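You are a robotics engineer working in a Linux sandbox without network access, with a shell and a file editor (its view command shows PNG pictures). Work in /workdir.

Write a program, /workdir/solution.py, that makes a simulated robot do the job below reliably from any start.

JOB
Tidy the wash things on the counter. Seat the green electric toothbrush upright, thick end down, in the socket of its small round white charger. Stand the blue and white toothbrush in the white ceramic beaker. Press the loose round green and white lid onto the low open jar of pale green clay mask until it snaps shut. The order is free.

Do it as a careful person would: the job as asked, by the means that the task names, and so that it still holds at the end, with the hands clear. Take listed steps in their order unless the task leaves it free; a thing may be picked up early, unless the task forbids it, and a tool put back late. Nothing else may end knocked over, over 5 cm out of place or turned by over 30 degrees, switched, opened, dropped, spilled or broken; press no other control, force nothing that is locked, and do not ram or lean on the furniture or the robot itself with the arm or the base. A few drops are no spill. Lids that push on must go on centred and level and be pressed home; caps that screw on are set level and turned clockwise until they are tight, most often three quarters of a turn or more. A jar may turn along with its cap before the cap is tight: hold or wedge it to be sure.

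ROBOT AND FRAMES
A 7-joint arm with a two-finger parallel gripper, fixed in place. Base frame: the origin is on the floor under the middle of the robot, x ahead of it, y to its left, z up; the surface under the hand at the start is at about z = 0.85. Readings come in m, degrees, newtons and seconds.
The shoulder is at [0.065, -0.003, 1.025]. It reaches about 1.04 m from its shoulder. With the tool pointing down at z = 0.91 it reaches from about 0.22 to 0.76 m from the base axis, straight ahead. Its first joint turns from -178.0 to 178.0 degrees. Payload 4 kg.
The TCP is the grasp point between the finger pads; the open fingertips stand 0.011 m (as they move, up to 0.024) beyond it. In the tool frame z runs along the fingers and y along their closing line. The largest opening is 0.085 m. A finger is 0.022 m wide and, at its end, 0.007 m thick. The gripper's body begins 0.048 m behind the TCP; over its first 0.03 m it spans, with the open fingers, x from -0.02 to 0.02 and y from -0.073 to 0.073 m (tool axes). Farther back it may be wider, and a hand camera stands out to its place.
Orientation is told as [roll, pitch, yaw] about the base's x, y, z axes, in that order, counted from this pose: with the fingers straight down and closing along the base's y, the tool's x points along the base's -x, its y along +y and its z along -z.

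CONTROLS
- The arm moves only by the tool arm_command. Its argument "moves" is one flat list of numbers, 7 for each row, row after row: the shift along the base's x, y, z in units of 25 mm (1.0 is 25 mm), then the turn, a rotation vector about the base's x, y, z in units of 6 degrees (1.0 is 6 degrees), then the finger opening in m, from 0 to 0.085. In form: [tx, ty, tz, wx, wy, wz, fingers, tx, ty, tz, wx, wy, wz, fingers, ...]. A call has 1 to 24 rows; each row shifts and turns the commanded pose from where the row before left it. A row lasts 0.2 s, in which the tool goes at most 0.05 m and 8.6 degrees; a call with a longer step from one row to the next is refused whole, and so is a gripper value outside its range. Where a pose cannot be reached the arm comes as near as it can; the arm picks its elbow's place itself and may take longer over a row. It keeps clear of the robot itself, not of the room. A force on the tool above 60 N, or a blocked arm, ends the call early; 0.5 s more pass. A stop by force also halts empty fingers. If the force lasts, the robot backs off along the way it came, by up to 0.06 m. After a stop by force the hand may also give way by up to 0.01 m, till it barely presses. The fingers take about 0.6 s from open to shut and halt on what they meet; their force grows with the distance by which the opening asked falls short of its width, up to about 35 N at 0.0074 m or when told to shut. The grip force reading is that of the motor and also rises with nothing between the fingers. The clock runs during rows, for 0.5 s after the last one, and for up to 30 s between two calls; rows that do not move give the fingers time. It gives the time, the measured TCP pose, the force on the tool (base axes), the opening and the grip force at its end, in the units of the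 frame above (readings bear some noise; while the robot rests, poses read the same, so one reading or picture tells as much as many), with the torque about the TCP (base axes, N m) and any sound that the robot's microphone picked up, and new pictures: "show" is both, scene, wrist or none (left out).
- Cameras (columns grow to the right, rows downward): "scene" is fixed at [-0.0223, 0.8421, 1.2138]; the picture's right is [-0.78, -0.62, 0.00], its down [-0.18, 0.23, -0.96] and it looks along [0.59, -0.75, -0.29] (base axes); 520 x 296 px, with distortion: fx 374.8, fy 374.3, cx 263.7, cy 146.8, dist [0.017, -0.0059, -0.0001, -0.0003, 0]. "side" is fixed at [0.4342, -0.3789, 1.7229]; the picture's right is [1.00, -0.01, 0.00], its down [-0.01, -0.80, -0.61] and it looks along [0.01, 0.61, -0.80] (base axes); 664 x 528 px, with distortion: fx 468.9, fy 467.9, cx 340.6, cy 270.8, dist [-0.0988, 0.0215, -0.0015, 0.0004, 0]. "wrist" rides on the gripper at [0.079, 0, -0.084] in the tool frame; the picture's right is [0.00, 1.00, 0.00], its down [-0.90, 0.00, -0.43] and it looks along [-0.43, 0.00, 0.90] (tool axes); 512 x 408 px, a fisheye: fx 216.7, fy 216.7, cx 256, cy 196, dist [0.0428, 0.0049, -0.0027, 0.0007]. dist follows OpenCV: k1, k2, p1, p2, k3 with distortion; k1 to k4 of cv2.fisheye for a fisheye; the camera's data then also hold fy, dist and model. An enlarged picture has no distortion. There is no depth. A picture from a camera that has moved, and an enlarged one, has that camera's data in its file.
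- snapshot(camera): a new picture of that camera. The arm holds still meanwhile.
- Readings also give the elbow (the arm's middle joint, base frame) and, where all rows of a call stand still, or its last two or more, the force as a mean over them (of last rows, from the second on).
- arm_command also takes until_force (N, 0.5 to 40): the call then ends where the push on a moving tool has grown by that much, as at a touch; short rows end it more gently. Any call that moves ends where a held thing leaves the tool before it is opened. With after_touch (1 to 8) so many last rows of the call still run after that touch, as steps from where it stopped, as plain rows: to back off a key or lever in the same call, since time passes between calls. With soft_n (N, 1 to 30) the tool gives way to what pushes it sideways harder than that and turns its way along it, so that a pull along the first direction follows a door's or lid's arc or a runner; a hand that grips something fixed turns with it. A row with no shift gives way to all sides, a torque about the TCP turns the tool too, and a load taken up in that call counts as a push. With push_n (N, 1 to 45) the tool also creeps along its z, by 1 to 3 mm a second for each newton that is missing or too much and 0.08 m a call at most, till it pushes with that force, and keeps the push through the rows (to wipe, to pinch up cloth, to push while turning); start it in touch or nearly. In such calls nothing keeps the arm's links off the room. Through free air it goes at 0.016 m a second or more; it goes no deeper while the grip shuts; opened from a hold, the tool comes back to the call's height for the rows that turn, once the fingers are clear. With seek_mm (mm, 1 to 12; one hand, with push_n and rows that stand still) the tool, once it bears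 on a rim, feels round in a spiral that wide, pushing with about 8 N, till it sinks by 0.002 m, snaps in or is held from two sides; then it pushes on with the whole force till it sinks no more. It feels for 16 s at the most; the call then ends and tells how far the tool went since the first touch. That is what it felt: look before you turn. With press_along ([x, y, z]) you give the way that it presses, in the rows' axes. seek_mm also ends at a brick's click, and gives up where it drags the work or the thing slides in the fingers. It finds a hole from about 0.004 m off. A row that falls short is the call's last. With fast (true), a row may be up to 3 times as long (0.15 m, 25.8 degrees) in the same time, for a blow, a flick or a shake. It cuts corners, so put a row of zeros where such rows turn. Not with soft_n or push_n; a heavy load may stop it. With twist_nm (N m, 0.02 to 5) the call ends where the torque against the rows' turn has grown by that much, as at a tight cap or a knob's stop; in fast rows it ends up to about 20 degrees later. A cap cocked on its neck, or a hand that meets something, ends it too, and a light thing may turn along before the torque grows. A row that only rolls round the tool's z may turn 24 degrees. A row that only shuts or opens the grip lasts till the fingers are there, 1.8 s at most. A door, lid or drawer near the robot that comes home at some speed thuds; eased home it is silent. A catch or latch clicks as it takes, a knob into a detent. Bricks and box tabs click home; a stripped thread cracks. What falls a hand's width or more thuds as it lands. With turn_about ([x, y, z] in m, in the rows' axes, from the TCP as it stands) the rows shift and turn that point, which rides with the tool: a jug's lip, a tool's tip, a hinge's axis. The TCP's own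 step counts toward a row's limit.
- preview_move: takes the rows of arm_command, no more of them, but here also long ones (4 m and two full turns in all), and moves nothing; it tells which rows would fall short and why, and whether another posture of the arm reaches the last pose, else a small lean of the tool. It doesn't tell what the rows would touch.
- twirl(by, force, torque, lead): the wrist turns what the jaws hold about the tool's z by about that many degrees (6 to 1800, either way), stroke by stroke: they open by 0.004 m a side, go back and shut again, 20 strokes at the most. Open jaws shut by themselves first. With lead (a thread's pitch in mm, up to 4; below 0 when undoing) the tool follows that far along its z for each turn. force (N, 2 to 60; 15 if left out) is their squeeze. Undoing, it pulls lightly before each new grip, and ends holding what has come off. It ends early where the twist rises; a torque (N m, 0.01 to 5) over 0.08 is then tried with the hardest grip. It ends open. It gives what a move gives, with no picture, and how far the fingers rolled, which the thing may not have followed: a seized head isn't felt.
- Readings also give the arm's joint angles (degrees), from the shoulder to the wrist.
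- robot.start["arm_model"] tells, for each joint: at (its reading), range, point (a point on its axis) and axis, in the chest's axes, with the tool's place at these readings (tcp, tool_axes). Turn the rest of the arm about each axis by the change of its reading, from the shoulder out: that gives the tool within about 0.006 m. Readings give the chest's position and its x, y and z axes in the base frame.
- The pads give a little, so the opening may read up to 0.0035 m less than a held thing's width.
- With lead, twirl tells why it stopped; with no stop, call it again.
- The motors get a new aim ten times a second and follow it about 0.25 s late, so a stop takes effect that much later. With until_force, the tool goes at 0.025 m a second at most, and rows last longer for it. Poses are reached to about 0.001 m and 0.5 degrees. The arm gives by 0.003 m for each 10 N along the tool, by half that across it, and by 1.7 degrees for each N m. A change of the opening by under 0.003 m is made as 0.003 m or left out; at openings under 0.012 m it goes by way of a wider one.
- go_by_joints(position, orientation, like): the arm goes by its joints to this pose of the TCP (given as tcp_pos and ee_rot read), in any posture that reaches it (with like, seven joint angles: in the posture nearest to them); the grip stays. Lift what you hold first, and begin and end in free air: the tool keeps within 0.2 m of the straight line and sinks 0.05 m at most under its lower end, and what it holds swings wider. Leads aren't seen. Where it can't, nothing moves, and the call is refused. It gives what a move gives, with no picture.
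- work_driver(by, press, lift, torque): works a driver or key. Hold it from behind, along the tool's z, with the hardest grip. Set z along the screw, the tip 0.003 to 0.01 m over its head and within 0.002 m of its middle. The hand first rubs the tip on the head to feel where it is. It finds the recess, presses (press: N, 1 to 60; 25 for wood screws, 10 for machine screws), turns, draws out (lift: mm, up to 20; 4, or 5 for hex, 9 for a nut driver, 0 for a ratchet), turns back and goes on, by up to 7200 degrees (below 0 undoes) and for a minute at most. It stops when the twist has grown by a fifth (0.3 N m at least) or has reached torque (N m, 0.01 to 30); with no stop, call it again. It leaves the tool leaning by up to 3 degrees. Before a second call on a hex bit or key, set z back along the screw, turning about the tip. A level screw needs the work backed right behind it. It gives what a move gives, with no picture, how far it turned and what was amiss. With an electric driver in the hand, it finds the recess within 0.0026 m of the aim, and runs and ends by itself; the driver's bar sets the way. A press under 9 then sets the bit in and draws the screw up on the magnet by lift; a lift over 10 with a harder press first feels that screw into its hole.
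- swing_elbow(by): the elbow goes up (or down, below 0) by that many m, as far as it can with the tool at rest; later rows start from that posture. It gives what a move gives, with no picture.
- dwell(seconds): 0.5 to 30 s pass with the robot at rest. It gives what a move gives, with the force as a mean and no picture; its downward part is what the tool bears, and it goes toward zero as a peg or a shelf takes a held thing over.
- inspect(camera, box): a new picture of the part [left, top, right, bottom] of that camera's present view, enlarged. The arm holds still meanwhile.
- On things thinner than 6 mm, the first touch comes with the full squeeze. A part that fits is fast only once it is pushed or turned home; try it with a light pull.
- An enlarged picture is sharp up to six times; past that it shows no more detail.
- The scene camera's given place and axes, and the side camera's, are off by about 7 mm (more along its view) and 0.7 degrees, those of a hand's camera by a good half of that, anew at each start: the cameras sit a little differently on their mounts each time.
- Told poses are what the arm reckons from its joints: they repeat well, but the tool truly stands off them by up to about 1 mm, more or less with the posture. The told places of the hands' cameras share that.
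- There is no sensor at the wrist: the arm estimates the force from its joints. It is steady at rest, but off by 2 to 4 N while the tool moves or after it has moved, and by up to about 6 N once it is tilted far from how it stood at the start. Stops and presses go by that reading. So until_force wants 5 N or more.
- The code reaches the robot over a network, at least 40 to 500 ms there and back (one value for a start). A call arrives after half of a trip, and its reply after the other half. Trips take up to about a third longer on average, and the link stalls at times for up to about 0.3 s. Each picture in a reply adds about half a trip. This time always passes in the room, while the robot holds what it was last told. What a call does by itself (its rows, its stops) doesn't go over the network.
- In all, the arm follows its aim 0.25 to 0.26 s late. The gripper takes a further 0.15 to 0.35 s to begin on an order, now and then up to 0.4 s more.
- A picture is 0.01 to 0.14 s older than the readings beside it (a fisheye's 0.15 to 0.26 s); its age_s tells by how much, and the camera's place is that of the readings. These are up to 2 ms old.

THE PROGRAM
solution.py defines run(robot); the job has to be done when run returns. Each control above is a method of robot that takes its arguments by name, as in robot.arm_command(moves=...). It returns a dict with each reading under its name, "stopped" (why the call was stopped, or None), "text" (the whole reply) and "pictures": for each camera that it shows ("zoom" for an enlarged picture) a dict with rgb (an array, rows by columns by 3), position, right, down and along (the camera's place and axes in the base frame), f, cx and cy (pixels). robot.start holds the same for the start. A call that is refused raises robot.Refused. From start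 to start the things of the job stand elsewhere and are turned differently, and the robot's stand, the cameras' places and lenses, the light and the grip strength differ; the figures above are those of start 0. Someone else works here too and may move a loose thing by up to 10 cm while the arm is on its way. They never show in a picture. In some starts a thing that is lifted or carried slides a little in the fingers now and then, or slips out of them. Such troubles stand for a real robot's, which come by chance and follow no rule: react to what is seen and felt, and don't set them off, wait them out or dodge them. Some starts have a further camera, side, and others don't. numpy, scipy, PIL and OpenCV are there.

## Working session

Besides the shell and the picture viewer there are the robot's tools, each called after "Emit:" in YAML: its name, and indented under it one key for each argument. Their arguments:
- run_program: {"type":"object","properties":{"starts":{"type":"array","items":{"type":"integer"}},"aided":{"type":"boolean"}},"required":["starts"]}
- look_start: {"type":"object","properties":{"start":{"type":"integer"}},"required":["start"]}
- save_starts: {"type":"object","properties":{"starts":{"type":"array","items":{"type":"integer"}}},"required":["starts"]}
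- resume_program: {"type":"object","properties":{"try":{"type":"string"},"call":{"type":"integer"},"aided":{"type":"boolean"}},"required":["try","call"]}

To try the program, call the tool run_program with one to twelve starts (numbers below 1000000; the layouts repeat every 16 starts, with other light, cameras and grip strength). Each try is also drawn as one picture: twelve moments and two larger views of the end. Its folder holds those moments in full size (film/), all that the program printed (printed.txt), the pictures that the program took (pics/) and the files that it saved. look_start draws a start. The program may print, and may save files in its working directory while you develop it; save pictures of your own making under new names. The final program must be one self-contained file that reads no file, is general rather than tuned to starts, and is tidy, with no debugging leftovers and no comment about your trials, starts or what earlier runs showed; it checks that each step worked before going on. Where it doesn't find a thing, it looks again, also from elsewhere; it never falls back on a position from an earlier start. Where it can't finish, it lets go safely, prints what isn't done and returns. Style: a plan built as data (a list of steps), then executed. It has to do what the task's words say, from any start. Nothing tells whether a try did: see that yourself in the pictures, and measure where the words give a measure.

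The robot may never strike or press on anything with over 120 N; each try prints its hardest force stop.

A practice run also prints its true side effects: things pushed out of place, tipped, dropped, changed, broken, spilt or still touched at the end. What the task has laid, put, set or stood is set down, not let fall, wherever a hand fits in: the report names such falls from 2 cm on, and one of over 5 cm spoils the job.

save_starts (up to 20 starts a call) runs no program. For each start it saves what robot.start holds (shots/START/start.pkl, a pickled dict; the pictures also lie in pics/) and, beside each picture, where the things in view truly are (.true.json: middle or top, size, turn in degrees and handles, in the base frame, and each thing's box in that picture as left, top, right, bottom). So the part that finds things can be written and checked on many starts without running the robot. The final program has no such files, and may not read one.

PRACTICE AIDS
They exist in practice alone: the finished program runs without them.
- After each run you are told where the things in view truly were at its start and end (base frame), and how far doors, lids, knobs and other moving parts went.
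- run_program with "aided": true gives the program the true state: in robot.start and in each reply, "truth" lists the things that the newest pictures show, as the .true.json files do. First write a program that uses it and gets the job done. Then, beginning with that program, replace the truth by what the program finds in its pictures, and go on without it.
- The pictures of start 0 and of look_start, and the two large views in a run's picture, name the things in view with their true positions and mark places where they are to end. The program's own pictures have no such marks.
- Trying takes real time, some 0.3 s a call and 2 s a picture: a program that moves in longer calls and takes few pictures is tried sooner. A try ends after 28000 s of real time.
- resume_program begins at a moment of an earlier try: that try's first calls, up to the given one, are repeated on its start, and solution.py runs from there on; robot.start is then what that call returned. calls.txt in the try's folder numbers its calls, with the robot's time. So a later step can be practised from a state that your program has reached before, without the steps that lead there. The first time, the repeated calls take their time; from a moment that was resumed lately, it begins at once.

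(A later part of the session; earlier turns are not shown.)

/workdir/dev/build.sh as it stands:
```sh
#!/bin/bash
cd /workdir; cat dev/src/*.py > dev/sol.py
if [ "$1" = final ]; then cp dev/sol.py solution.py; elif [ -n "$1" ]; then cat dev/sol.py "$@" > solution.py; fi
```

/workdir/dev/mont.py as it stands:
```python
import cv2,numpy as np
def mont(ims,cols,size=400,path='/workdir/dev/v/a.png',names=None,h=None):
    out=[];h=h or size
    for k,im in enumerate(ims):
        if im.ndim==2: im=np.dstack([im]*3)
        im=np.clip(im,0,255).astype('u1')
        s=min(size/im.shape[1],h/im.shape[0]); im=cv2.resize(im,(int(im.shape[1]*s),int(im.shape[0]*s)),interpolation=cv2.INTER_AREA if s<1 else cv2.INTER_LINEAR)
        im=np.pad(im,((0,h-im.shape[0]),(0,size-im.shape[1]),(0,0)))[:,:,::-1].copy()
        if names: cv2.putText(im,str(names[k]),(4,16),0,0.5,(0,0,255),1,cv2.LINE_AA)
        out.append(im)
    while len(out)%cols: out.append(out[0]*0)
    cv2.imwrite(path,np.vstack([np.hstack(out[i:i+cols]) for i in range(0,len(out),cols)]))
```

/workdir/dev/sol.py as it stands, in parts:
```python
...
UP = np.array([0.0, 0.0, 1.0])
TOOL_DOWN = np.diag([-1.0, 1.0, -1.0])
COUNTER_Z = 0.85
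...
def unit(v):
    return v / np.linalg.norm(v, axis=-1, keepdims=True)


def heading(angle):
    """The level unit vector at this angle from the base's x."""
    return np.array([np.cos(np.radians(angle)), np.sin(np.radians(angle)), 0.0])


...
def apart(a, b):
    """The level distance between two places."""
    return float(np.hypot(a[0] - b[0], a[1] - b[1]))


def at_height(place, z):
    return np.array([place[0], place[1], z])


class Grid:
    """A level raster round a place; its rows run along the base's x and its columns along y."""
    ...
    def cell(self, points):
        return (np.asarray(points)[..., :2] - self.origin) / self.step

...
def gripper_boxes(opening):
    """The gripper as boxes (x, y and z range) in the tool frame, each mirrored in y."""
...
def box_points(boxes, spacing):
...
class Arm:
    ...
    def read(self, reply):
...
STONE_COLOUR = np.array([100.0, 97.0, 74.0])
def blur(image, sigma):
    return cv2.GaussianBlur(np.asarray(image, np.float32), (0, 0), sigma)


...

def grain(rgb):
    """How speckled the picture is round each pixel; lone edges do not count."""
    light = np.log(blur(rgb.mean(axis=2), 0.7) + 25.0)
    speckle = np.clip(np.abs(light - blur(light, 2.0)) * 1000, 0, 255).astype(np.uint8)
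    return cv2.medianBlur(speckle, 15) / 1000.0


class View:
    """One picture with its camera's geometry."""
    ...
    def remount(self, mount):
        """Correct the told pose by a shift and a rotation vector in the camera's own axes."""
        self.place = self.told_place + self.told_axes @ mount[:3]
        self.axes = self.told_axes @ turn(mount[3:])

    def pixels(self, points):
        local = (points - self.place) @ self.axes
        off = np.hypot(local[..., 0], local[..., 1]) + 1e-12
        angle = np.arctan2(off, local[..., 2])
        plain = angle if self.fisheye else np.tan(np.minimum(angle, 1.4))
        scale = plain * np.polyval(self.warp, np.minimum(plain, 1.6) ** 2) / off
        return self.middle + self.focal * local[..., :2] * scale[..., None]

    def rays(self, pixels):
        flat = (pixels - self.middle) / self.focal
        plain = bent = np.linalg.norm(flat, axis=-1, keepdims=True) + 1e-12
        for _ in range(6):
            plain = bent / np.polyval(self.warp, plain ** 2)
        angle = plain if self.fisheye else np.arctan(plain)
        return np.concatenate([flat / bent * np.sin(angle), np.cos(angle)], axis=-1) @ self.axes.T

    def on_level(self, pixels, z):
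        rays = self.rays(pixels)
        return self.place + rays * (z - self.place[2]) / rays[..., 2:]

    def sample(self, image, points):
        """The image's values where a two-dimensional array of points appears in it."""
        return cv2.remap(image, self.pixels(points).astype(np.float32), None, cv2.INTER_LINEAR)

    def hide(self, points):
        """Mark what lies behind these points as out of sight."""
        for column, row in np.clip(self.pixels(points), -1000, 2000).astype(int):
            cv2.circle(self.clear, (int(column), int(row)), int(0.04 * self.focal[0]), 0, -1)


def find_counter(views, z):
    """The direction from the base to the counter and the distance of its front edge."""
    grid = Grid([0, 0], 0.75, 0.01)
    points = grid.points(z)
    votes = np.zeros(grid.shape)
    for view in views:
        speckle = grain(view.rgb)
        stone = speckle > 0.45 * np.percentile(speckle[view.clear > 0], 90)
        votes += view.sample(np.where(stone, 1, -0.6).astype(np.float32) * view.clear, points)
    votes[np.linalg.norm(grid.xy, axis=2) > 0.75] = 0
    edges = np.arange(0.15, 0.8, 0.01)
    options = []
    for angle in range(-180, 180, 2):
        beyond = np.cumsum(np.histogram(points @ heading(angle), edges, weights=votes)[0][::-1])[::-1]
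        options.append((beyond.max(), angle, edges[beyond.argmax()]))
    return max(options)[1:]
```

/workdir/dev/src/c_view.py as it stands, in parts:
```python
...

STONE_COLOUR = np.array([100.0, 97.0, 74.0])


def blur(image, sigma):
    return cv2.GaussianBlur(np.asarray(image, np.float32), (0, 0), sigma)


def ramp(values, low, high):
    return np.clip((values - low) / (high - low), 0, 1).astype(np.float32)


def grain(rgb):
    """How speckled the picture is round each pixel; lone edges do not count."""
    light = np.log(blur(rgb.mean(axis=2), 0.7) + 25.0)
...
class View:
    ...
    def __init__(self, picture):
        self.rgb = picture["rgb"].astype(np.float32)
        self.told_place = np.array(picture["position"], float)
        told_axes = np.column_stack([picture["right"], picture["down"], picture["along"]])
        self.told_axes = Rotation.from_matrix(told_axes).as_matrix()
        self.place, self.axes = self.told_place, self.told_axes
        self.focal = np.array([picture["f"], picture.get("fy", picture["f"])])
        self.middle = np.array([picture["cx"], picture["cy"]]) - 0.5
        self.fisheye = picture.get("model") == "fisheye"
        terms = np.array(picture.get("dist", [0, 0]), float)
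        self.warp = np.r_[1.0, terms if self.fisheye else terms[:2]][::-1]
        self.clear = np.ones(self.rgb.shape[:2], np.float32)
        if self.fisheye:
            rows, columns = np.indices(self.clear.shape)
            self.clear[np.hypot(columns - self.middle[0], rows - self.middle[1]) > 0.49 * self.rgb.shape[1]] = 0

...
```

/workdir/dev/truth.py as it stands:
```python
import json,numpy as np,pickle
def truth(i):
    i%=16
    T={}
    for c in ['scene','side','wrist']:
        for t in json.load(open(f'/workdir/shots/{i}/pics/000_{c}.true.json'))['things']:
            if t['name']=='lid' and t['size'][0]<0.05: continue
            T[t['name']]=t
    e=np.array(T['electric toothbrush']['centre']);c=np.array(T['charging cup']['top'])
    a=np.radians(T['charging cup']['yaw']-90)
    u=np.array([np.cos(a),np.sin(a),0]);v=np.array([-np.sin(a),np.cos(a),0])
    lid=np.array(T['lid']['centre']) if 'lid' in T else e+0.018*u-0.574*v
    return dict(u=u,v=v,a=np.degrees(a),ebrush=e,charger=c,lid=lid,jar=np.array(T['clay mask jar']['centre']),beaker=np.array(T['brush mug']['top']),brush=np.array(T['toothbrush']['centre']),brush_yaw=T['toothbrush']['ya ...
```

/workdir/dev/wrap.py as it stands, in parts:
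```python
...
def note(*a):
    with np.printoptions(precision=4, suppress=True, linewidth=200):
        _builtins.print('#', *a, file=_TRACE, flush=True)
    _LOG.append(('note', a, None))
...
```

View /workdir/dev/v/a.png

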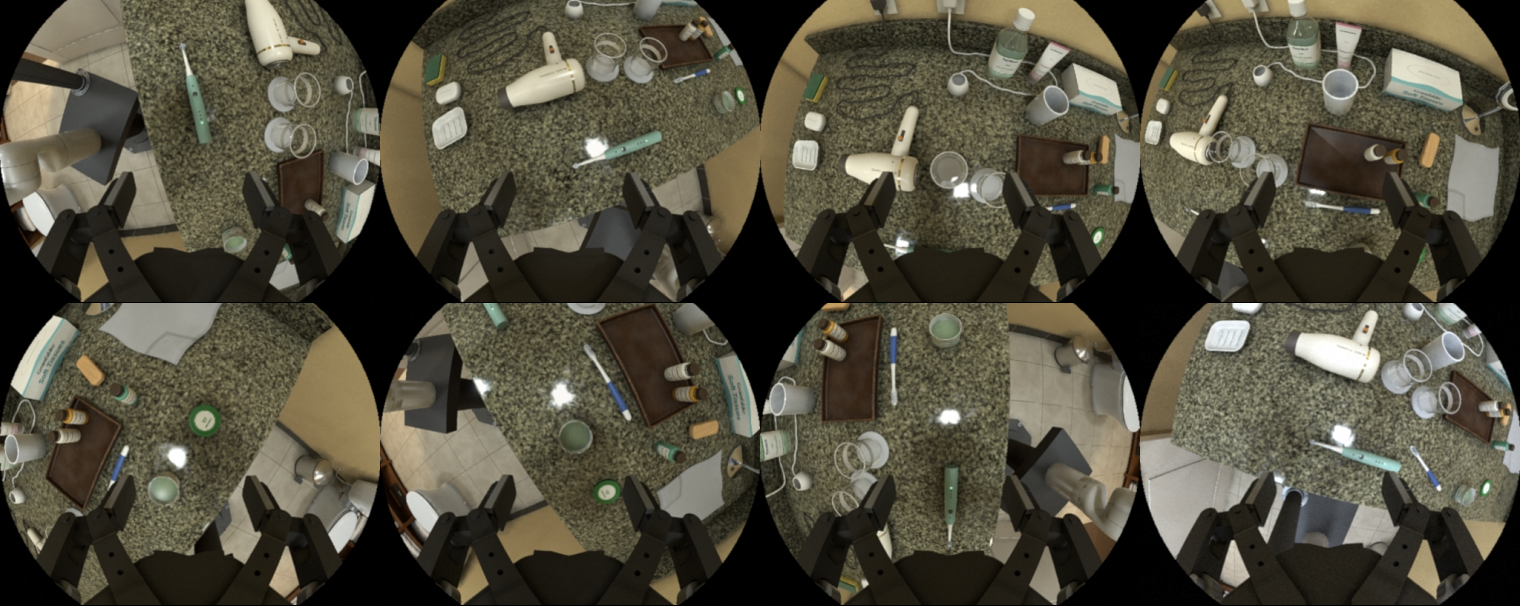

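```bash
cd /workdir/dev; cat > src/d_calib.py <<'EOF'
def match_grain(views, grid, z, patch=12, slack=10):
    """Pairs of pixels (first view, second view, pixels, pixels) that show the same speck of the counter."""
    points = grid.points(z)
    flats, usable = [], []
    for view in views:
        flat = np.log(view.sample(view.rgb.mean(axis=2), points) + 25.0)
        flats.append(blur(flat, 0.8) - blur(flat, 4.0))
        good = (view.sample(view.stone, points) > 0.5) & (unit(view.place - points)[..., 2] > 0.6)
        usable.append(cv2.erode(good.astype(np.uint8), np.ones((2 * patch + 3,) * 2, np.uint8)))
    wide = patch + slack
    spots = np.stack(np.mgrid[wide:grid.shape[0] - wide:patch, wide:grid.shape[1] - wide:patch], -1).reshape(-1, 2)
    matches = []
    for first, second in itertools.combinations(range(len(views)), 2):
        pairs = []
        for row, column in spots[(usable[first] & usable[second])[tuple(spots.T)] > 0]:
            score = cv2.matchTemplate(flats[second][row - wide:row + wide + 1, column - wide:column + wide + 1],
                                      flats[first][row - patch:row + patch + 1, column - patch:column + patch + 1],
                                      cv2.TM_CCOEFF_NORMED)
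            if score.max() > 0.7:
                pairs.append([(row, column), (row, column) + peak(score) - slack])
        if len(pairs) >= 8:
            places = np.dstack([grid.origin + grid.step * np.array(pairs), np.full((len(pairs), 2), z)])
            matches.append((first, second, views[first].pixels(places[:, 0]), views[second].pixels(places[:, 1])))
    return matches


def calibrate(views, grid):
    """The hand camera's offset on its mount and the counter's height, from the stone's grain in several views."""
    doubt = np.array([0.004] * 3 + [0.4] * 3 + [0.002])
    guess = np.zeros(7)

    def misfit(values):
        for view in views:
            view.remount((values * doubt)[:6])
        z = COUNTER_Z + values[6] * doubt[6]
        gaps = [views[a].on_level(in_a, z) - views[b].on_level(in_b, z) for a, b, in_a, in_b in matches]
        gaps = np.concatenate([np.zeros((1, 3)), *gaps])[:, :2].ravel()
        return np.r_[np.tanh(gaps / 0.002) * 30 / np.sqrt(len(gaps)) if settled else gaps / 0.004, values]

    for settled in (False, True):
        matches = match_grain(views, grid, COUNTER_Z + guess[6] * doubt[6])
        guess = least_squares(misfit, guess, loss="soft_l1", diff_step=1e-4).x
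        left = misfit(guess)
        note("calib", sum(len(m[2]) for m in matches), guess * doubt * [1e3, 1e3, 1e3, 1, 1, 1, 1e3], "rms mm", np.linalg.norm(left[:-7]) / 30 * 2)  # DEV
    return (guess * doubt)[:6], COUNTER_Z + guess[6] * doubt[6]


EOF
python3 - <<'EOF'
s=open('src/c_view.py').read()
s=s.replace('''def grain(rgb):''','''def peak(score):
    """The row and column of a map's highest point, to a fraction of a cell."""
    top = np.array(np.unravel_index(score.argmax(), score.shape))
    patch = np.pad(score, 1, mode="reflect")[top[0]:top[0] + 3, top[1]:top[1] + 3]
    return top + [0.5 * (c - a) / max(2 * b - a - c, 1e-9) for a, b, c in (patch[:, 1], patch[1])]


def grain(rgb):''')
s=s.replace('''def find_counter(''','''def find_counter(''').replace('''            cv2.circle(self.clear, (int(column), int(row)), int(0.04 * self.focal[0]), 0, -1)
''','''            cv2.circle(self.clear, (int(column), int(row)), int(0.04 * self.focal[0]), 0, -1)

    def balance(self):
        """Take out brightness and colour cast, with the speckled stone as the reference."""
        speckle = grain(self.rgb)
        speckled = (speckle > 0.6 * np.percentile(speckle[self.clear > 0], 90)) & (self.clear > 0)
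        self.rgb *= STONE_COLOUR / np.median(blur(self.rgb, 3.0)[speckled], axis=0)
        self.stone = speckled.astype(np.float32)
''')
open('src/c_view.py','w').write(s)
EOF
cat > data.py <<'EOF'
import sol,pickle,numpy as np
from sol import *
from truth import truth
from mont import mont
np.set_printoptions(precision=3,suppress=True,linewidth=200)
sol.note=print
def views_of(n):
    L=pickle.load(open(f'../runs/004_start{n}/log.pkl','rb'));V=[]
    for pic,p,R,w,_ in L['shots']:
        v=View(pic);v.hide(p+box_points(gripper_boxes(w),0.005)@R.T);v.balance();V.append(v)
    return L,V
EOF
./build.sh; python3 -c "
from data import *
import time
for n in (20,21,23,27):
    t=time.time()
    L,V=views_of(n);T=truth(n)
    c=np.mean([v.place for v in V],0)
    m,z=calibrate(V,Grid(c,0.5,0.0015));print(time.time()-t)
    print(' raw stone',[np.round(np.median(s[0]['rgb'][v.stone>0],0)).tolist() for s,v in zip(L['shots'],V)][:4])
    w=View(L['shots'][1][0])
    for zp in L['zooms'][:4]:
        zv=View(zp);px=np.indices(zv.rgb.shape[:2]).transpose(1,2,0)[...,::-1].astype(float)
        print(' zoom/fish',zv.rgb.mean((0,1))/w.sample(w.rgb,zv.place+zv.rays(px)).mean((0,1)),end='')
    print()
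    h=heading(T['brush_yaw'])
    pts=dict(teal=T['ebrush']-0.09*T['v'],blue=T['brush']-0.03*h,green=T['lid']+0.029*T['u']+0.003*UP,clay=at_height(T['jar'],0.89),beaker=at_height(T['beaker'],0.90),charger=at_height(T['charger'],0.86),tray=T['ebrush']+0.22*T['u']-0.29*T['v'])
    for k,p in pts.items():
        C=np.array([v.sample(blur(v.rgb,1),p[None,None])[0,0] for v in V if v.sample(v.clear,p[None,None])[0,0]>0.9 and unit(v.place-p)[2]>0.6])
        print('  ',k,' '.join('(%.0f %.2f %.2f)'%(c[1],np.log((c[0]+8)/(c[1]+8)),np.log((c[2]+8)/(c[1]+8))) for c in C))
"
```

```text
calib 561 [ 0.876 -0.506 -0.485 -0.298  0.109 -0.337  0.525] rms mm 0.4862337858723856
calib 561 [ 0.872 -0.569 -0.655 -0.316  0.107 -0.328  0.546] rms mm 0.5425564045654733
1.9524953365325928
 raw stone [[90.0, 86.0, 64.0], [85.0, 82.0, 61.0], [82.0, 79.0, 58.0], [85.0, 81.0, 61.0]]
 zoom/fish [0.957 0.958 0.962] zoom/fish [0.89  0.892 0.898] zoom/fish [0.978 0.978 0.98 ] zoom/fish [0.963 0.965 0.968]
   teal (140 -0.19 -0.16) (186 -0.22 -0.10) (201 -0.21 -0.09) (130 -0.16 -0.19)
   blue (92 -0.25 0.41) (79 -0.21 0.32) (116 -0.23 0.38) (118 -0.22 0.37) (105 -0.25 0.40)
   green (103 -0.49 -0.56)
   clay (197 -0.10 -0.13) (126 -0.11 -0.25) (161 -0.13 -0.25)
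   beaker (152 -0.01 -0.07) (127 -0.06 0.02) (150 -0.00 -0.05) (163 -0.00 -0.04)
   charger (190 -0.00 -0.07) (217 -0.00 -0.05) (184 -0.01 -0.05) (240 -0.01 -0.07)
   tray (42 0.27 -0.31) (49 0.24 -0.24) (53 0.24 -0.27) (41 0.24 -0.29) (53 0.25 -0.27) (50 0.25 -0.27) (47 0.26 -0.31)
calib 621 [ 2.204  1.642 -1.575  0.005 -0.02   0.158 -0.948] rms mm 0.8415994097218802
calib 653 [ 2.175  1.702 -1.708  0.012 -0.015  0.166 -0.967] rms mm 0.5260048343804443
1.9063866138458252
 raw stone [[110.0, 109.0, 91.0], [107.0, 106.0, 88.0], [98.0, 96.0, 79.0], [85.0, 84.0, 69.0]]
 zoom/fish [0.897 0.896 0.889] zoom/fish [0.974 0.973 0.972] zoom/fish [0.914 0.911 0.905] zoom/fish [0.936 0.935 0.931]
   teal (201 -0.21 -0.10) (198 -0.22 -0.10) (217 -0.19 -0.09) (179 -0.17 -0.11)
   blue (99 -0.23 0.34) (98 -0.25 0.35) (115 -0.23 0.35) (120 -0.18 0.27) (117 -0.20 0.31)
   green (131 -0.52 -0.56)
   clay (128 -0.11 -0.21) (125 -0.10 -0.27)
   beaker (156 -0.02 -0.05) (139 -0.00 -0.07) (124 -0.05 0.01) (140 -0.06 0.03) (168 -0.02 -0.04)
   charger (175 0.00 -0.09) (200 0.00 -0.07) (185 -0.00 -0.07) (233 -0.01 -0.06) (179 0.01 -0.09)
   tray (49 0.23 -0.22) (54 0.23 -0.28) (37 0.25 -0.27) (51 0.23 -0.24) (46 0.26 -0.24) (44 0.27 -0.29)
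calib 1062 [-0.275 -0.794 -0.16   0.337 -0.076  0.025 -0.275] rms mm 0.7365299496344822
calib 1047 [-0.378 -0.975 -0.33   0.31  -0.065  0.029 -0.329] rms mm 0.4206643204630555
2.0745558738708496
 raw stone [[92.0, 91.0, 70.0], [82.0, 80.0, 61.0], [77.0, 75.0, 57.0], [78.0, 77.0, 59.0]]
 zoom/fish [1.01  1.006 1.004] zoom/fish [1.054 1.05  1.057] zoom/fish [1.028 1.025 1.026] zoom/fish [1.061 1.057 1.058]
   teal (154 -0.21 -0.15) (199 -0.22 -0.10) (187 -0.20 -0.10) (149 -0.17 -0.16)
   blue (99 -0.19 0.33) (113 -0.20 0.33) (111 -0.25 0.36) (112 -0.23 0.34)
   green (106 -0.53 -0.61)
   clay (170 -0.12 -0.22)
   beaker (162 -0.02 -0.04) (173 -0.02 -0.02) (134 -0.06 0.04) (136 -0.06 0.03) (157 -0.01 -0.06)
   charger (199 -0.00 -0.06) (219 -0.01 -0.04) (191 -0.02 -0.04) (230 -0.01 -0.06)
   tray (46 0.26 -0.31) (54 0.21 -0.22) (53 0.25 -0.26) (39 0.24 -0.37) (52 0.24 -0.27) (52 0.26 -0.25) (45 0.26 -0.30)
calib 750 [ 3.151  1.1    2.16   0.053 -0.062  0.129  0.067] rms mm 0.5308903038983354
calib 731 [ 3.122  1.044  2.22   0.049 -0.056  0.137 -0.03 ] rms mm 0.36394905013472345
1.8436825275421143
 raw stone [[101.0, 98.0, 77.0], [111.0, 108.0, 85.0], [87.0, 85.0, 66.0], [99.0, 96.0, 75.0]]
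 zoom/fish [0.863 0.856 0.848] zoom/fish [0.811 0.806 0.8  ] zoom/fish [0.943 0.938 0.936] zoom/fish [0.866 0.862 0.86 ]
   teal (157 -0.18 -0.14) (183 -0.21 -0.10) (192 -0.20 -0.12) (133 -0.18 -0.18)
   blue (108 -0.22 0.34) (93 -0.24 0.37) (103 -0.25 0.37)
   green (116 -0.47 -0.49) (106 -0.50 -0.62)
   clay (158 -0.10 -0.15) (127 -0.11 -0.26) (168 -0.12 -0.23)
   beaker (170 -0.02 -0.03) (179 -0.02 -0.03) (143 -0.06 0.03) (165 0.00 -0.08)
   charger (132 -0.05 0.01) (191 -0.02 -0.01) (164 -0.01 -0.06) (220 0.01 -0.09)
   tray (41 0.27 -0.30) (48 0.23 -0.22) (41 0.25 -0.29) (53 0.25 -0.27) (49 0.25 -0.28) (48 0.26 -0.29)
```

```bash
cd /workdir/dev; python3 -c "
from data import *
L=dict(pickle.load(open('../runs/002_start0/log.pkl','rb')));T=truth(0)
V=[]
for n,r in L.items():
    if n.endswith('_w'):
        v=View(r['pictures']['wrist']);R=Rotation.from_euler('xyz',r['ee_rot'],degrees=True).as_matrix()@TOOL_DOWN
        v.hide(r['tcp_pos']+box_points(gripper_boxes(0.085),0.005)@R.T);v.balance();V.append(v)
m,z=calibrate(V,Grid([0.5,0.15],0.5,0.0015))
def Z(n):
    v=View(L[n]['pictures']['zoom']);v.remount(m);return v
def strip(v,c,h,z,length):
    s,t=np.meshgrid(np.arange(-0.01,length+0.01,0.0002),np.arange(-0.02,0.02,0.0002))
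    P=at_height(c,z)+(s[...,None]-length/2)*h+t[...,None]*np.cross(UP,h)
    return v.sample(v.rgb,P),s[0]
im,s=strip(Z('ebrush'),T['ebrush'],T['v'],0.864,0.228)
a=np.log((im[...,0]+8)/(im[...,1]+8));w=(blur(a,1)<-0.09).sum(0)*0.1
print('e',[(round(s[i]*1000),round(float(w[i]),1)) for i in list(range(40,100,5))+list(range(100,760,50))+list(range(760,840,10))])
im2,s=strip(Z('brush'),T['brush'],heading(42),0.855,0.19)
b=np.log((im2[...,2]+8)/(im2[...,1]+8));w=(blur(b,1)>0.08).sum(0)*0.1;w2=((im2.min(2)>165)|(blur(b,1)>0.08))[55:145].sum(0)*0.1
print('m',[(round(s[i]*1000),round(float(w[i]),1),round(float(w2[i]),1)) for i in list(range(40,70,10))+list(range(100,200,20))+list(range(200,500,50))+list(range(500,560,10))+list(range(560,1030,40))])
for n,c,zz,rr in (('jar',T['jar'],0.899,0.032),('beaker',T['beaker'],0.955,0.036),('charger',T['charger'],0.890,0.0185),('lid',T['lid'],0.859,0.0226)):
    v=Z(n);best=None
    th=np.radians(np.arange(0,360,3));r=np.arange(rr-0.005,rr+0.005,0.0001)
    def prof(c): return v.sample(v.rgb.mean(2),at_height(c,zz)+r[None,:,None]*np.c_[np.cos(th),np.sin(th),0*th][:,None]).mean(0)
    c0=c.copy()
    for st in (0.001,0.0002):
        c=max((c+[i*st,j*st,0] for i in range(-5,6) for j in range(-5,6)),key=lambda c:(np.diff(prof(c))**2).sum())
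    d=np.diff(prof(c));print(n,(c-c0)[:2]*1000,'rise',r[d.argmax()]+5e-5,'fall',r[d.argmin()]+5e-5)
mont([im,im2],1,1240,h=200)
"
```

```text
calib 14 [ 0.229  1.262 -3.011 -0.105  0.112 -0.028 -0.53 ] rms mm 0.047347146739768295
calib 23 [-3.827  5.624 -1.851  0.035  0.528  0.316  0.147] rms mm 0.505499045217599
e [(-2, 13.5), (-1, 13.9), (0, 14.2), (1, 14.5), (2, 14.7), (3, 14.7), (4, 14.8), (5, 15.0), (6, 15.0), (7, 15.1), (8, 15.2), (9, 15.3), (10, 15.0), (20, 15.0), (30, 14.9), (40, 12.8), (50, 14.7), (60, 14.5), (70, 14.4), (80, 14.2), (90, 14.2), (100, 14.2), (110, 11.1), (120, 13.2), (130, 12.7), (140, 12.3), (142, 12.0), (144, 11.8), (146, 11.2), (148, 10.2), (150, 9.3), (152, 4.5), (154, 0.0), (156, 0.0)]
m [(-2, 0.0, 0.0), (0, 0.0, 3.0), (2, 0.0, 5.0), (10, 0.0, 6.6), (14, 0.0, 6.8), (18, 0.0, 7.0), (22, 0.0, 7.1), (26, 7.6, 7.6), (30, 7.7, 7.7), (40, 7.6, 7.6), (50, 7.8, 7.8), (60, 7.7, 7.7), (70, 7.5, 8.3), (80, 6.6, 7.8), (90, 5.8, 7.3), (92, 5.8, 5.8), (94, 4.4, 4.4), (96, 0.0, 4.7), (98, 0.0, 4.1), (100, 0.0, 4.0), (102, 0.0, 3.8), (110, 0.0, 3.8), (118, 0.0, 3.7), (126, 0.0, 3.7), (134, 0.0, 3.5), (142, 0.0, 3.5), (150, 0.0, 3.9), (158, 0.0, 5.9), (166, 0.0, 4.6), (174, 0.0, 4.7), (182, 0.0, 5.8), (190, 0.0, 2.0)]
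jar [-0.4 -2.2] rise 0.03074999999999998 fall 0.03184999999999997
beaker [ 0.4 -1.4] rise 0.03394999999999998 fall 0.03804999999999995
charger [ 0.8 -1.4] rise 0.017649999999999975 fall 0.021049999999999954
lid [-2.2 -3.6] rise 0.02064999999999998 fall 0.021949999999999973
```

View /workdir/dev/v/a.png

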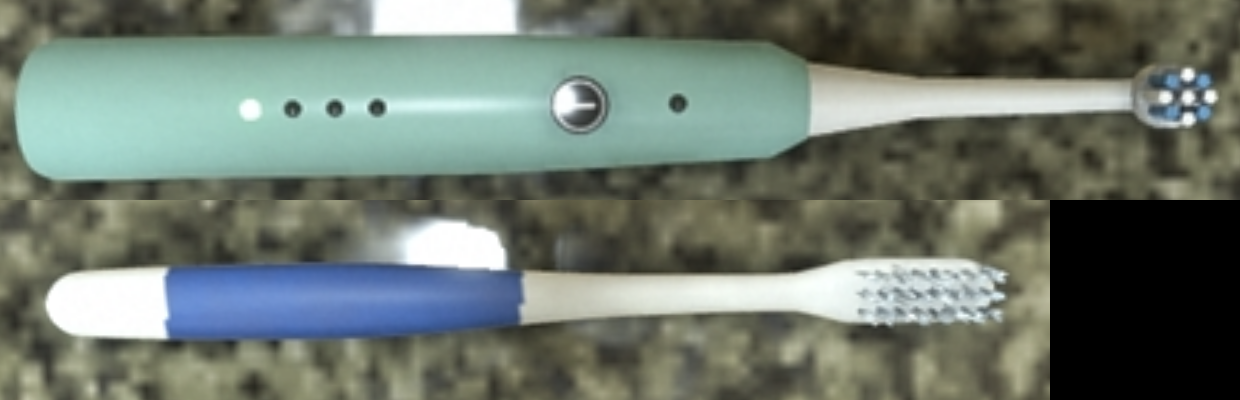

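```bash
cd /workdir/dev; python3 - <<'EOF'
s=open('src/c_view.py').read()
a=s.index('    def balance(self):');b=s.index('def find_counter(')
s=s[:a]+'''    def balance(self, wide=None):
        """Take out brightness and colour cast: by the speckled stone, or to match a wider view from here."""
        if wide is None:
            speckle = grain(self.rgb)
            self.speckle = speckle / np.percentile(speckle[self.clear > 0], 90) * self.clear
            self.rgb *= STONE_COLOUR / np.median(blur(self.rgb, 3.0)[self.speckle > 0.6], axis=0)
        else:
            pixels = np.indices(self.clear.shape).transpose(1, 2, 0)[::4, ::4, ::-1]
            points = self.place + self.rays(pixels)
            shared = wide.sample(wide.clear, points) > 0.99
            if shared.any():
                self.rgb *= wide.sample(wide.rgb, points)[shared].mean(axis=0) / self.rgb[::4, ::4][shared].mean(axis=0)

    def colour(self, name):
        """How well each pixel fits the named colour, from 0 to 1."""
        if name not in self.colours:
            red, green, blue = blur(self.rgb, 1.5 if name == "stone" else 0.8).transpose(2, 0, 1) + 8.0
            self.colours[name] = COLOURS[name](np.log(red / green), np.log(blue / green), green)
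        return self.colours[name]


'''+s[b:]
s=s.replace('''        self.clear = np.ones(self.rgb.shape[:2], np.float32)
''','''        self.clear = np.ones(self.rgb.shape[:2], np.float32)
        self.speckle, self.colours = None, {}
''')
s=s.replace('''STONE_COLOUR = np.array([100.0, 97.0, 74.0])
''','''STONE_COLOUR = np.array([100.0, 97.0, 74.0])

# Colours of a balanced picture, by log(red / green), log(blue / green) and the green level.
COLOURS = {
    "green": lambda r, b, g: ramp(r, -0.22, -0.32) * ramp(b, -0.22, -0.32),
    "mint": lambda r, b, g: ramp(r, -0.07, -0.13) * ramp(b - r, -0.16, -0.08) * ramp(b, 0.10, 0.02),
    "blue": lambda r, b, g: ramp(b, 0.06, 0.16) * ramp(b - r, 0.20, 0.34),
    "clay": lambda r, b, g: ramp(r, -0.04, -0.08) * ramp(r, -0.22, -0.16) * ramp(b - r, 0.04, -0.01),
    "white": lambda r, b, g: ramp(b, -0.20, -0.13) * ramp(abs(r), 0.12, 0.08) * ramp(g, 60, 90),
    "brown": lambda r, b, g: ramp(r, 0.08, 0.13) * ramp(g, 110, 90),
    "stone": lambda r, b, g: ramp(abs(r - 0.03), 0.09, 0.06) * ramp(b, -0.12, -0.17) * ramp(g, 190, 160),
}
''')
open('src/c_view.py','w').write(s)
s=open('src/d_calib.py').read()
s=s.replace("(view.sample(view.stone, points) > 0.5)","(view.sample(view.speckle, points) > 0.45)")
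open('src/d_calib.py','w').write(s)
EOF
cat > src/e_things.py <<'EOF'
# -------------------------------------------------------------------------------------------- the things

@dataclass
class Pose:
    """A brush's foot and the way to its head, or the middle of a round thing's top and its upward axis."""
    place: np.ndarray
    axis: np.ndarray

    def at(self, length):
        return self.place + np.multiply.outer(length, self.axis)

    def into(self, place, axes):
        """The same pose, told in the frame of a tool that stands so."""
        return Pose((self.place - place) @ axes, self.axis @ axes)

    def out_of(self, place, axes):
        return Pose(place + axes @ self.place, axes @ self.axis)


def correlate(image, kernel):
    return cv2.filter2D(np.asarray(image, np.float32), -1, np.asarray(kernel, np.float32),
                        borderType=cv2.BORDER_CONSTANT)


def pooled(views, grid, z, measure):
    """The mean of measure(view) over the views, weighted by how well each sees the grid's cells at this height."""
    points = grid.points(z)
    total, weights = 0.0, 0.01
    for view in views:
        steepness = unit(view.place - points)[..., 2]
        weight = blur(view.sample(view.clear, points), 0.008 / grid.step) ** 4 * ramp(steepness, 0.3, 0.9)
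        total, weights = total + weight * measure(view), weights + weight
    return total / weights


def outline(view, mask, seeds, contrast):
    """The rays along the edge of the patch of the mask that lies on the seed points, or None."""
    patches = ndimage.label(ndimage.binary_opening(ndimage.binary_fill_holes(mask), iterations=2))[0]
    under = ndimage.map_coordinates(patches, view.pixels(seeds).T[::-1], order=0)
    if not under.any():
        return None
    patch = patches == np.bincount(under[under > 0]).argmax()
    edge = np.argwhere(patch & ~ndimage.binary_erosion(patch) & ndimage.binary_erosion(view.clear > 0, iterations=4))
    if len(edge) < 60:
        return None
    edge = edge[::len(edge) // 250 + 1]
    outward = -unit(np.stack(np.gradient(blur(patch, 3.0)), -1)[tuple(edge.T)] + 1e-9)
    steps = np.linspace(-4, 4, 33)
    across = edge[:, None] + steps[:, None] * outward[:, None]
    levels = ndimage.map_coordinates(blur(contrast, 1.0), across.transpose(2, 0, 1), order=3)
    steepest = steps[np.gradient(levels, axis=1).argmin(axis=1)]
    return view.rays((edge + steepest[:, None] * outward)[:, ::-1])


def fit_pose(misfit, guess, pivot, bounds):
    """The pose near the guess that fits an outline and the further residuals of bounds(pose), or None."""
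    sideways = np.linalg.svd(guess.axis[None])[2][1:]

    def pose_of(values):
        axis = unit(guess.axis + values[3:] * 0.02 @ sideways)
        return Pose(guess.at(pivot) + values[:3] * 0.001 - pivot * axis, axis)

    def residuals(values, tolerance):
        pose = pose_of(values)
        gaps = misfit(pose) / tolerance
        return np.r_[np.sign(gaps) * np.sqrt(np.log1p(gaps ** 2) * 60 / len(gaps)), bounds(pose)]

    values = np.zeros(5)
    for tolerance in (0.002, 0.0004):
        values = least_squares(residuals, values, args=(tolerance,), max_nfev=40, xtol=1e-4, ftol=1e-4).x
    pose = pose_of(values)
    note("fit", values, "inliers", np.mean(np.abs(misfit(pose)) < 0.001).round(2), "median mm", (np.median(np.abs(misfit(pose))) * 1000).round(2))  # DEV
    return pose if np.mean(np.abs(misfit(pose)) < 0.001) > 0.6 else None


@dataclass(frozen=True)
class Brush:
    """A toothbrush, known by its coloured part; lengths count from its foot."""
    name: str
    colour: str
    profile: tuple      # (length, radius) along the coloured part
    length: float
    height: float       # of its axis, when it lies on the counter

    def find(self, views, grid, counter):
        z = counter + self.height
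        coloured, white = (pooled(views, grid, z, lambda view: view.sample(view.colour(name), grid.points(z)))
                           for name in (self.colour, "white"))
        lengths, radii = np.transpose(self.profile)
        middle = (lengths[0] + lengths[-1]) / 2
        offsets = Grid([0, 0], self.length - middle, grid.step).points(0)
        best = (0.0, None)
        for angle in range(0, 360, 6):
            along, across = offsets @ heading(angle) + middle, np.abs(offsets @ heading(angle + 90))
            outside = np.maximum(across - np.interp(along, lengths, radii), np.abs(along - middle) + lengths[0] - middle)
            body, flank = outside < 0, (outside > 0.003) & (outside < 0.012)
            neck = (along > lengths[-1]) & (along < self.length - 0.02) & (across < 0.003)
            score = (correlate(coloured, body / body.sum() - 1.5 * flank / flank.sum())
                     * (0.6 + 0.4 * correlate(white, neck / neck.sum())))
            if score.max() > best[0]:
                centre = at_height(grid.origin + peak(score) * grid.step, z)
                best = (score.max(), Pose(centre - middle * heading(angle), heading(angle)))
        return best

    def extent(self, pose):
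        return (pose.at(np.array(self.profile)[:, 0])[:, None] + 0.025 * np.r_[np.eye(3), -np.eye(3)]).reshape(-1, 3)

    def graze(self, pose, origin, rays):
        """By how much each ray misses the coloured part; below zero where it cuts it."""
        corners = np.array([(self.profile[0][0], 0), *self.profile, (self.profile[-1][0], 0)])
        normals = unit(np.diff(corners, axis=0))[:, ::-1] * [-1, 1]
        offset = origin - pose.place
        slant, ahead, start = (rays @ pose.axis)[:, None], (rays @ offset)[:, None], offset @ pose.axis
        nearest = (slant * start - ahead) / np.maximum(1 - slant ** 2, 1e-3)
        for span in (0.04, 0.005, 0.0006):
            ranges = nearest + np.linspace(-span, span, 17)
            along = start + ranges * slant
            radial = np.sqrt(np.abs(offset @ offset + 2 * ranges * ahead + ranges ** 2 - along ** 2))
            gaps = (np.dstack([along, radial]) @ normals.T - (corners[1:] * normals).sum(axis=1)).max(axis=2)
            nearest = np.take_along_axis(ranges, gaps.argmin(axis=1)[:, None], axis=1)
        return gaps.min(axis=1)

    def fit(self, view, guess, bounds):
        red, green, blue = view.rgb.transpose(2, 0, 1)
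        spine = guess.at(np.linspace(self.profile[0][0], self.profile[-1][0], 15))
        seeds = (spine[:, None] + 0.006 * np.r_[np.eye(3), -np.eye(3)]).reshape(-1, 3)
        rays = outline(view, view.colour(self.colour) > 0.5, seeds, np.maximum(green, blue) - red)
        if rays is None:
            return None
        return fit_pose(lambda pose: self.graze(pose, view.place, rays), guess, self.length / 3, bounds)

    def measure(self, view, guess):
        """The exact pose of the brush as it lies on the counter."""
        return self.fit(view, guess, lambda pose: (pose.at([0, self.length])[:, 2] - guess.place[2]) / 0.0001)

    def discs(self, pose):
        """The room that it takes up, as (middle of the top, radius)."""
        return [(at_height(place, place[2] + 0.014), 0.012) for place in pose.at(np.linspace(0.01, self.length - 0.01, 15))]


@dataclass(frozen=True)
class Cup:
    """An upright round thing that is open at the top, known by its bright rim."""
    name: str
    colour: str         # as seen in its mouth
    inner: float
    outer: float
    height: float
    girth: float        # its largest radius

    def rim(self, view, grid, z):
        """For each cell, how well the picture's edges follow a rim that is centred there."""
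        light = blur(np.log(view.sample(view.rgb[..., 2].copy(), grid.points(z)) + 20.0), 0.8)
        slopes = np.gradient(light)
        size = np.sqrt(slopes[0] ** 2 + slopes[1] ** 2 + 0.03 ** 2)
        middle, half = (self.inner + self.outer) / 2, max((self.outer - self.inner) / 2, 1.2 * grid.step)
        score = 0.0
        for radius, sign in ((middle - half, 0.6), (middle + half, -0.4)):
            ring = grid.ring(radius - grid.step / 2, radius + grid.step / 2)
            outward = (np.indices(ring.shape) - len(ring) // 2) * grid.step / radius
            score = score + sign * sum(correlate(slope / size, ring * way) for slope, way in zip(slopes, outward))
        return score

    def find(self, views, grid, counter):
        z = counter + self.height

        def likeness(view):
            mouth = view.colour(self.colour)
            body = view.sample(np.maximum(mouth, view.colour("white")), grid.points(counter + self.height / 2))
            filled = correlate(body, grid.ring(-1, 0.85 * self.girth))
            alone = 1 - correlate(body, grid.ring(self.girth + 0.006, self.girth + 0.016))
            inside = correlate(view.sample(mouth, grid.points(z)), grid.ring(-1, self.inner))
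            return (ramp(self.rim(view, grid, z), 0, 0.7) * ramp(filled, 0.3, 0.9) * ramp(alone, 0.1, 0.4)
                    * ramp(inside, 0.05, 0.4))

        score = pooled(views, grid, z, likeness)
        return score.max(), Pose(at_height(grid.origin + peak(score) * grid.step, z), UP)

    def extent(self, pose):
        return pose.place + [(self.girth + 0.012) * heading(angle) for angle in range(0, 360, 30)]

    def measure(self, view, guess):
        grid = Grid(guess.place, self.outer + 0.010, 0.0004)
        score = self.rim(view, grid, guess.place[2]) * (np.linalg.norm(grid.xy - guess.place[:2], axis=2) < 0.008)
        note("rim", self.name, score.max().round(2))  # DEV
        if score.max() < 0.25:
            return None
        return Pose(at_height(grid.origin + peak(score) * grid.step, guess.place[2]), UP)

    def discs(self, pose):
        return [(pose.place, self.girth)]


@dataclass(frozen=True)
class Lid:
    """A flat green lid, known by its round white label."""
    name: str
    radius: float
    label: float
    height: float

    def find(self, views, grid, counter):
        z = counter + self.height
        green = pooled(views, grid, z, lambda view: view.sample(view.colour("green"), grid.points(z)))
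        score = (correlate(green, grid.ring(self.label + 0.002, self.radius - 0.001))
                 - correlate(green, grid.ring(self.radius + 0.004, self.radius + 0.012))
                 - 0.3 * correlate(green, grid.ring(-1, self.label)))
        return score.max(), Pose(at_height(grid.origin + peak(score) * grid.step, z), UP)

    def extent(self, pose):
        return pose.place + [(self.radius + 0.008) * heading(angle) for angle in range(0, 360, 30)]

    def fit(self, view, guess, bounds):
        green = ndimage.binary_closing(view.colour("green") > 0.3, iterations=2)
        seeds = guess.place + [0.5 * self.label * heading(angle) for angle in range(0, 360, 30)]
        rays = outline(view, ndimage.binary_fill_holes(green) & ~green, seeds, view.rgb[..., 0])
        if rays is None:
            return None

        def misfit(pose):
            hits = view.place + rays * ((pose.place - view.place) @ pose.axis / (rays @ pose.axis))[:, None]
            return np.linalg.norm(hits - pose.place, axis=1) - self.label

        return fit_pose(misfit, guess, 0.0, bounds)

    def measure(self, view, guess):
        """The exact pose of the lid as it lies on the counter."""
        return self.fit(view, guess, lambda pose: np.r_[(pose.place[2] - guess.place[2]) / 0.0001, pose.axis[:2] / 0.002])

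    def discs(self, pose):
        return [(pose.place, self.radius)]


ELECTRIC = Brush("electric toothbrush", "mint", length=0.228, height=0.014,
                 profile=((0.0, 0.012), (0.003, 0.014), (0.090, 0.0137), (0.144, 0.0114), (0.152, 0.007)))
MANUAL = Brush("blue and white toothbrush", "blue", length=0.190, height=0.005,
               profile=((0.024, 0.0072), (0.045, 0.0075), (0.065, 0.0073), (0.094, 0.0052)))
CHARGER = Cup("charger", "white", inner=0.0175, outer=0.0197, height=0.040, girth=0.029)
BEAKER = Cup("beaker", "white", inner=0.034, outer=0.038, height=0.105, girth=0.038)
JAR = Cup("jar", "clay", inner=0.0307, outer=0.032, height=0.049, girth=0.032)
LID = Lid("lid", radius=0.036, label=0.022, height=0.0095)
THINGS = (ELECTRIC, MANUAL, CHARGER, BEAKER, JAR, LID)


class Clutter:
    """The height of what stands on the counter: low where it is brown (a tray), else as tall as a glass."""
    LOW, TALL = 0.024, 0.105

    def __init__(self, views, grid, counter, poses):
        self.grid, self.counter = grid, counter
        points = grid.points(counter)
        free, brown = np.zeros(grid.shape, bool), np.zeros(grid.shape, bool)
        for view in views:
            steep = unit(view.place - points)[..., 2] > 0.55
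            stone = view.sample(view.colour("stone") * ramp(view.speckle, 0.2, 0.35), points) > 0.5
            free |= ndimage.binary_opening(ndimage.binary_closing(stone & steep), iterations=2)
            brown |= steep & (view.sample(view.colour("brown") * view.clear, points) > 0.5)
        for thing, pose in poses.items():
            for top, radius in thing.discs(pose):
                free |= np.linalg.norm(grid.xy - top[:2], axis=2) < radius + 0.008
        taken = ndimage.binary_opening(~free, iterations=2)
        tall = ndimage.binary_opening(taken & ~brown, iterations=4)
        self.heights = np.where(tall, self.TALL, self.LOW * taken)
        self.layers = [(self.LOW, ndimage.distance_transform_edt(~taken) * grid.step),
                       (self.TALL, ndimage.distance_transform_edt(~tall) * grid.step)]

    def room(self, points, poses):
        """The least distance from the points to the clutter and to the given things."""
        cells = self.grid.cell(points).T
        walls = [(ndimage.map_coordinates(distance, cells, order=1, mode="nearest"), self.counter + height)
                 for height, distance in self.layers]
        walls += [(np.linalg.norm(points[:, :2] - top[:2], axis=1) - radius, top[2])
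                  for thing, pose in poses.items() for top, radius in thing.discs(pose)]
        return min(np.hypot(np.maximum(side, 0), np.maximum(points[:, 2] - top, 0)).min() for side, top in walls)


EOF
./build.sh; cat > t1.py <<'EOF'
from data import *
import time
ims=[]
for n in (20,21,23,27):
    L,V=views_of(n);T=truth(n)
    c=heading(L['inward'])*(L['edge']+0.36)+heading(L['inward']+90)*-0.25
    sol.note=lambda *a:None
    m,z=calibrate(V,Grid(c,0.5,0.0015))
    G=Grid(c,0.6,0.0025);poses={}
    tp={ELECTRIC:T['ebrush']-0.114*T['v'],MANUAL:T['brush']-0.095*heading(T['brush_yaw']),CHARGER:T['charger'],BEAKER:T['beaker'],JAR:T['jar'],LID:T['lid']}
    for th in THINGS:
        t=time.time();maps=[]
        op=sol.peak
        sol.peak=lambda s:(maps.append(s),op(s))[1]
        s,p=th.find(V,G,z);poses[th]=p;sol.peak=op
        S=np.max(maps,0);cen=p.at(0.07) if isinstance(th,Brush) else p.place
        second=S[np.linalg.norm(G.xy-cen[:2],axis=2)>(0.12 if isinstance(th,Brush) else 0.02)].max();t=time.time()-t
        one=[]
        for v in V:
            if v.sample(v.clear,tp[th][None,None])[0,0]>0.9 and unit(v.place-tp[th])[2]>0.6:
                s1,p1=th.find([v],Grid(tp[th],0.25,0.002),z);one.append('%.2f/%.0f'%(s1,apart(p1.place,tp[th])*1000))
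        print(n,th.name[:8],'%.2f 2nd %.2f'%(s,second),np.round((p.place-tp[th])[:2]*1000,1),'%.1fs'%t,*one)
    C=Clutter(V,G,z,poses)
    mos=np.dstack([pooled(V,G,z,lambda v:v.sample(v.rgb[...,k].copy(),G.points(z))) for k in range(3)])
    mos[...,0]+=80*(C.heights>0.1);mos[...,2]+=100*((C.heights>0)&(C.heights<0.1));ims.append(mos)
mont(ims,4,385)
EOF
python3 t1.py
```

```text
20 electric 0.72 2nd 0.36 [-4.7 -3.8] 1.3s 0.80/6 0.83/6 0.34/9 0.49/8
20 blue and 0.89 2nd 0.00 [-1.8  0.5] 2.2s 0.86/3 0.49/118 0.95/2 0.93/1
20 charger 1.00 2nd 0.29 [-2.1  0. ] 0.8s 0.98/1 0.98/3 0.99/2 0.99/2
20 beaker 0.96 2nd 0.24 [-2.   0.4] 0.9s 0.68/1 0.99/3 0.99/3 0.97/3 0.05/273 0.95/3
20 jar 0.70 2nd 0.21 [-1.9  0.7] 1.0s 0.93/2 0.98/2 0.67/2
20 lid 0.79 2nd 0.08 [0.3 3.7] 0.2s 0.88/3 0.85/4
21 electric 0.82 2nd 0.36 [1.7 0.3] 1.3s 0.93/2 0.58/1 0.73/129
21 blue and 0.91 2nd 0.00 [-2.5  2.3] 2.2s 0.86/1 0.66/122 0.89/4 0.92/3
21 charger 0.86 2nd 0.36 [-0.9  1. ] 0.8s 0.92/3 0.53/2 0.96/2 0.99/2
21 beaker 0.98 2nd 0.33 [-0.8  1.3] 0.9s 0.98/1 0.98/1 0.99/1 0.99/1 0.84/2 0.98/1
21 jar 0.66 2nd 0.20 [-1.1 -0.2] 0.9s 0.91/0 0.83/2 0.04/16
21 lid 0.79 2nd 0.08 [-1.   3.2] 0.2s 0.91/3 0.69/4
23 electric 0.69 2nd 0.35 [-5.1 -2.2] 1.3s 0.78/6 0.85/6 0.42/16 0.47/7
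23 blue and 0.89 2nd 0.00 [2.1 2.3] 2.3s 0.87/3 0.87/2 0.91/3 0.90/3
23 charger 0.88 2nd 0.32 [-1.8 -0.3] 0.8s 0.98/1 0.98/1 0.99/1 0.99/1
23 beaker 0.94 2nd 0.24 [-1.1 -0.2] 0.9s 0.98/1 0.83/1 0.99/1 0.99/1 0.98/1
23 jar 0.75 2nd 0.16 [-2.2  0.8] 0.9s 0.81/2
23 lid 0.81 2nd 0.08 [-0.2  0.9] 0.2s 0.92/1 0.89/2
27 electric 0.84 2nd 0.39 [-0.1 -1.1] 1.3s 0.94/0 0.93/4 0.34/91 0.51/2
27 blue and 0.93 2nd 0.00 [-2.5 -2.4] 2.1s 0.11/121 0.83/3 0.67/122
27 charger 0.73 2nd 0.39 [-1.  -1.1] 0.8s 0.34/141 0.46/1 0.99/2 0.99/2
27 beaker 0.96 2nd 0.21 [-1.6 -1.9] 0.8s 0.98/1 0.98/2 0.99/1 0.88/3
27 jar 0.54 2nd 0.14 [-1.2  0.1] 0.8s 0.70/1 0.73/1 0.66/2
27 lid 0.80 2nd 0.08 [-0.2  0.3] 0.2s 0.90/1 0.86/1
```

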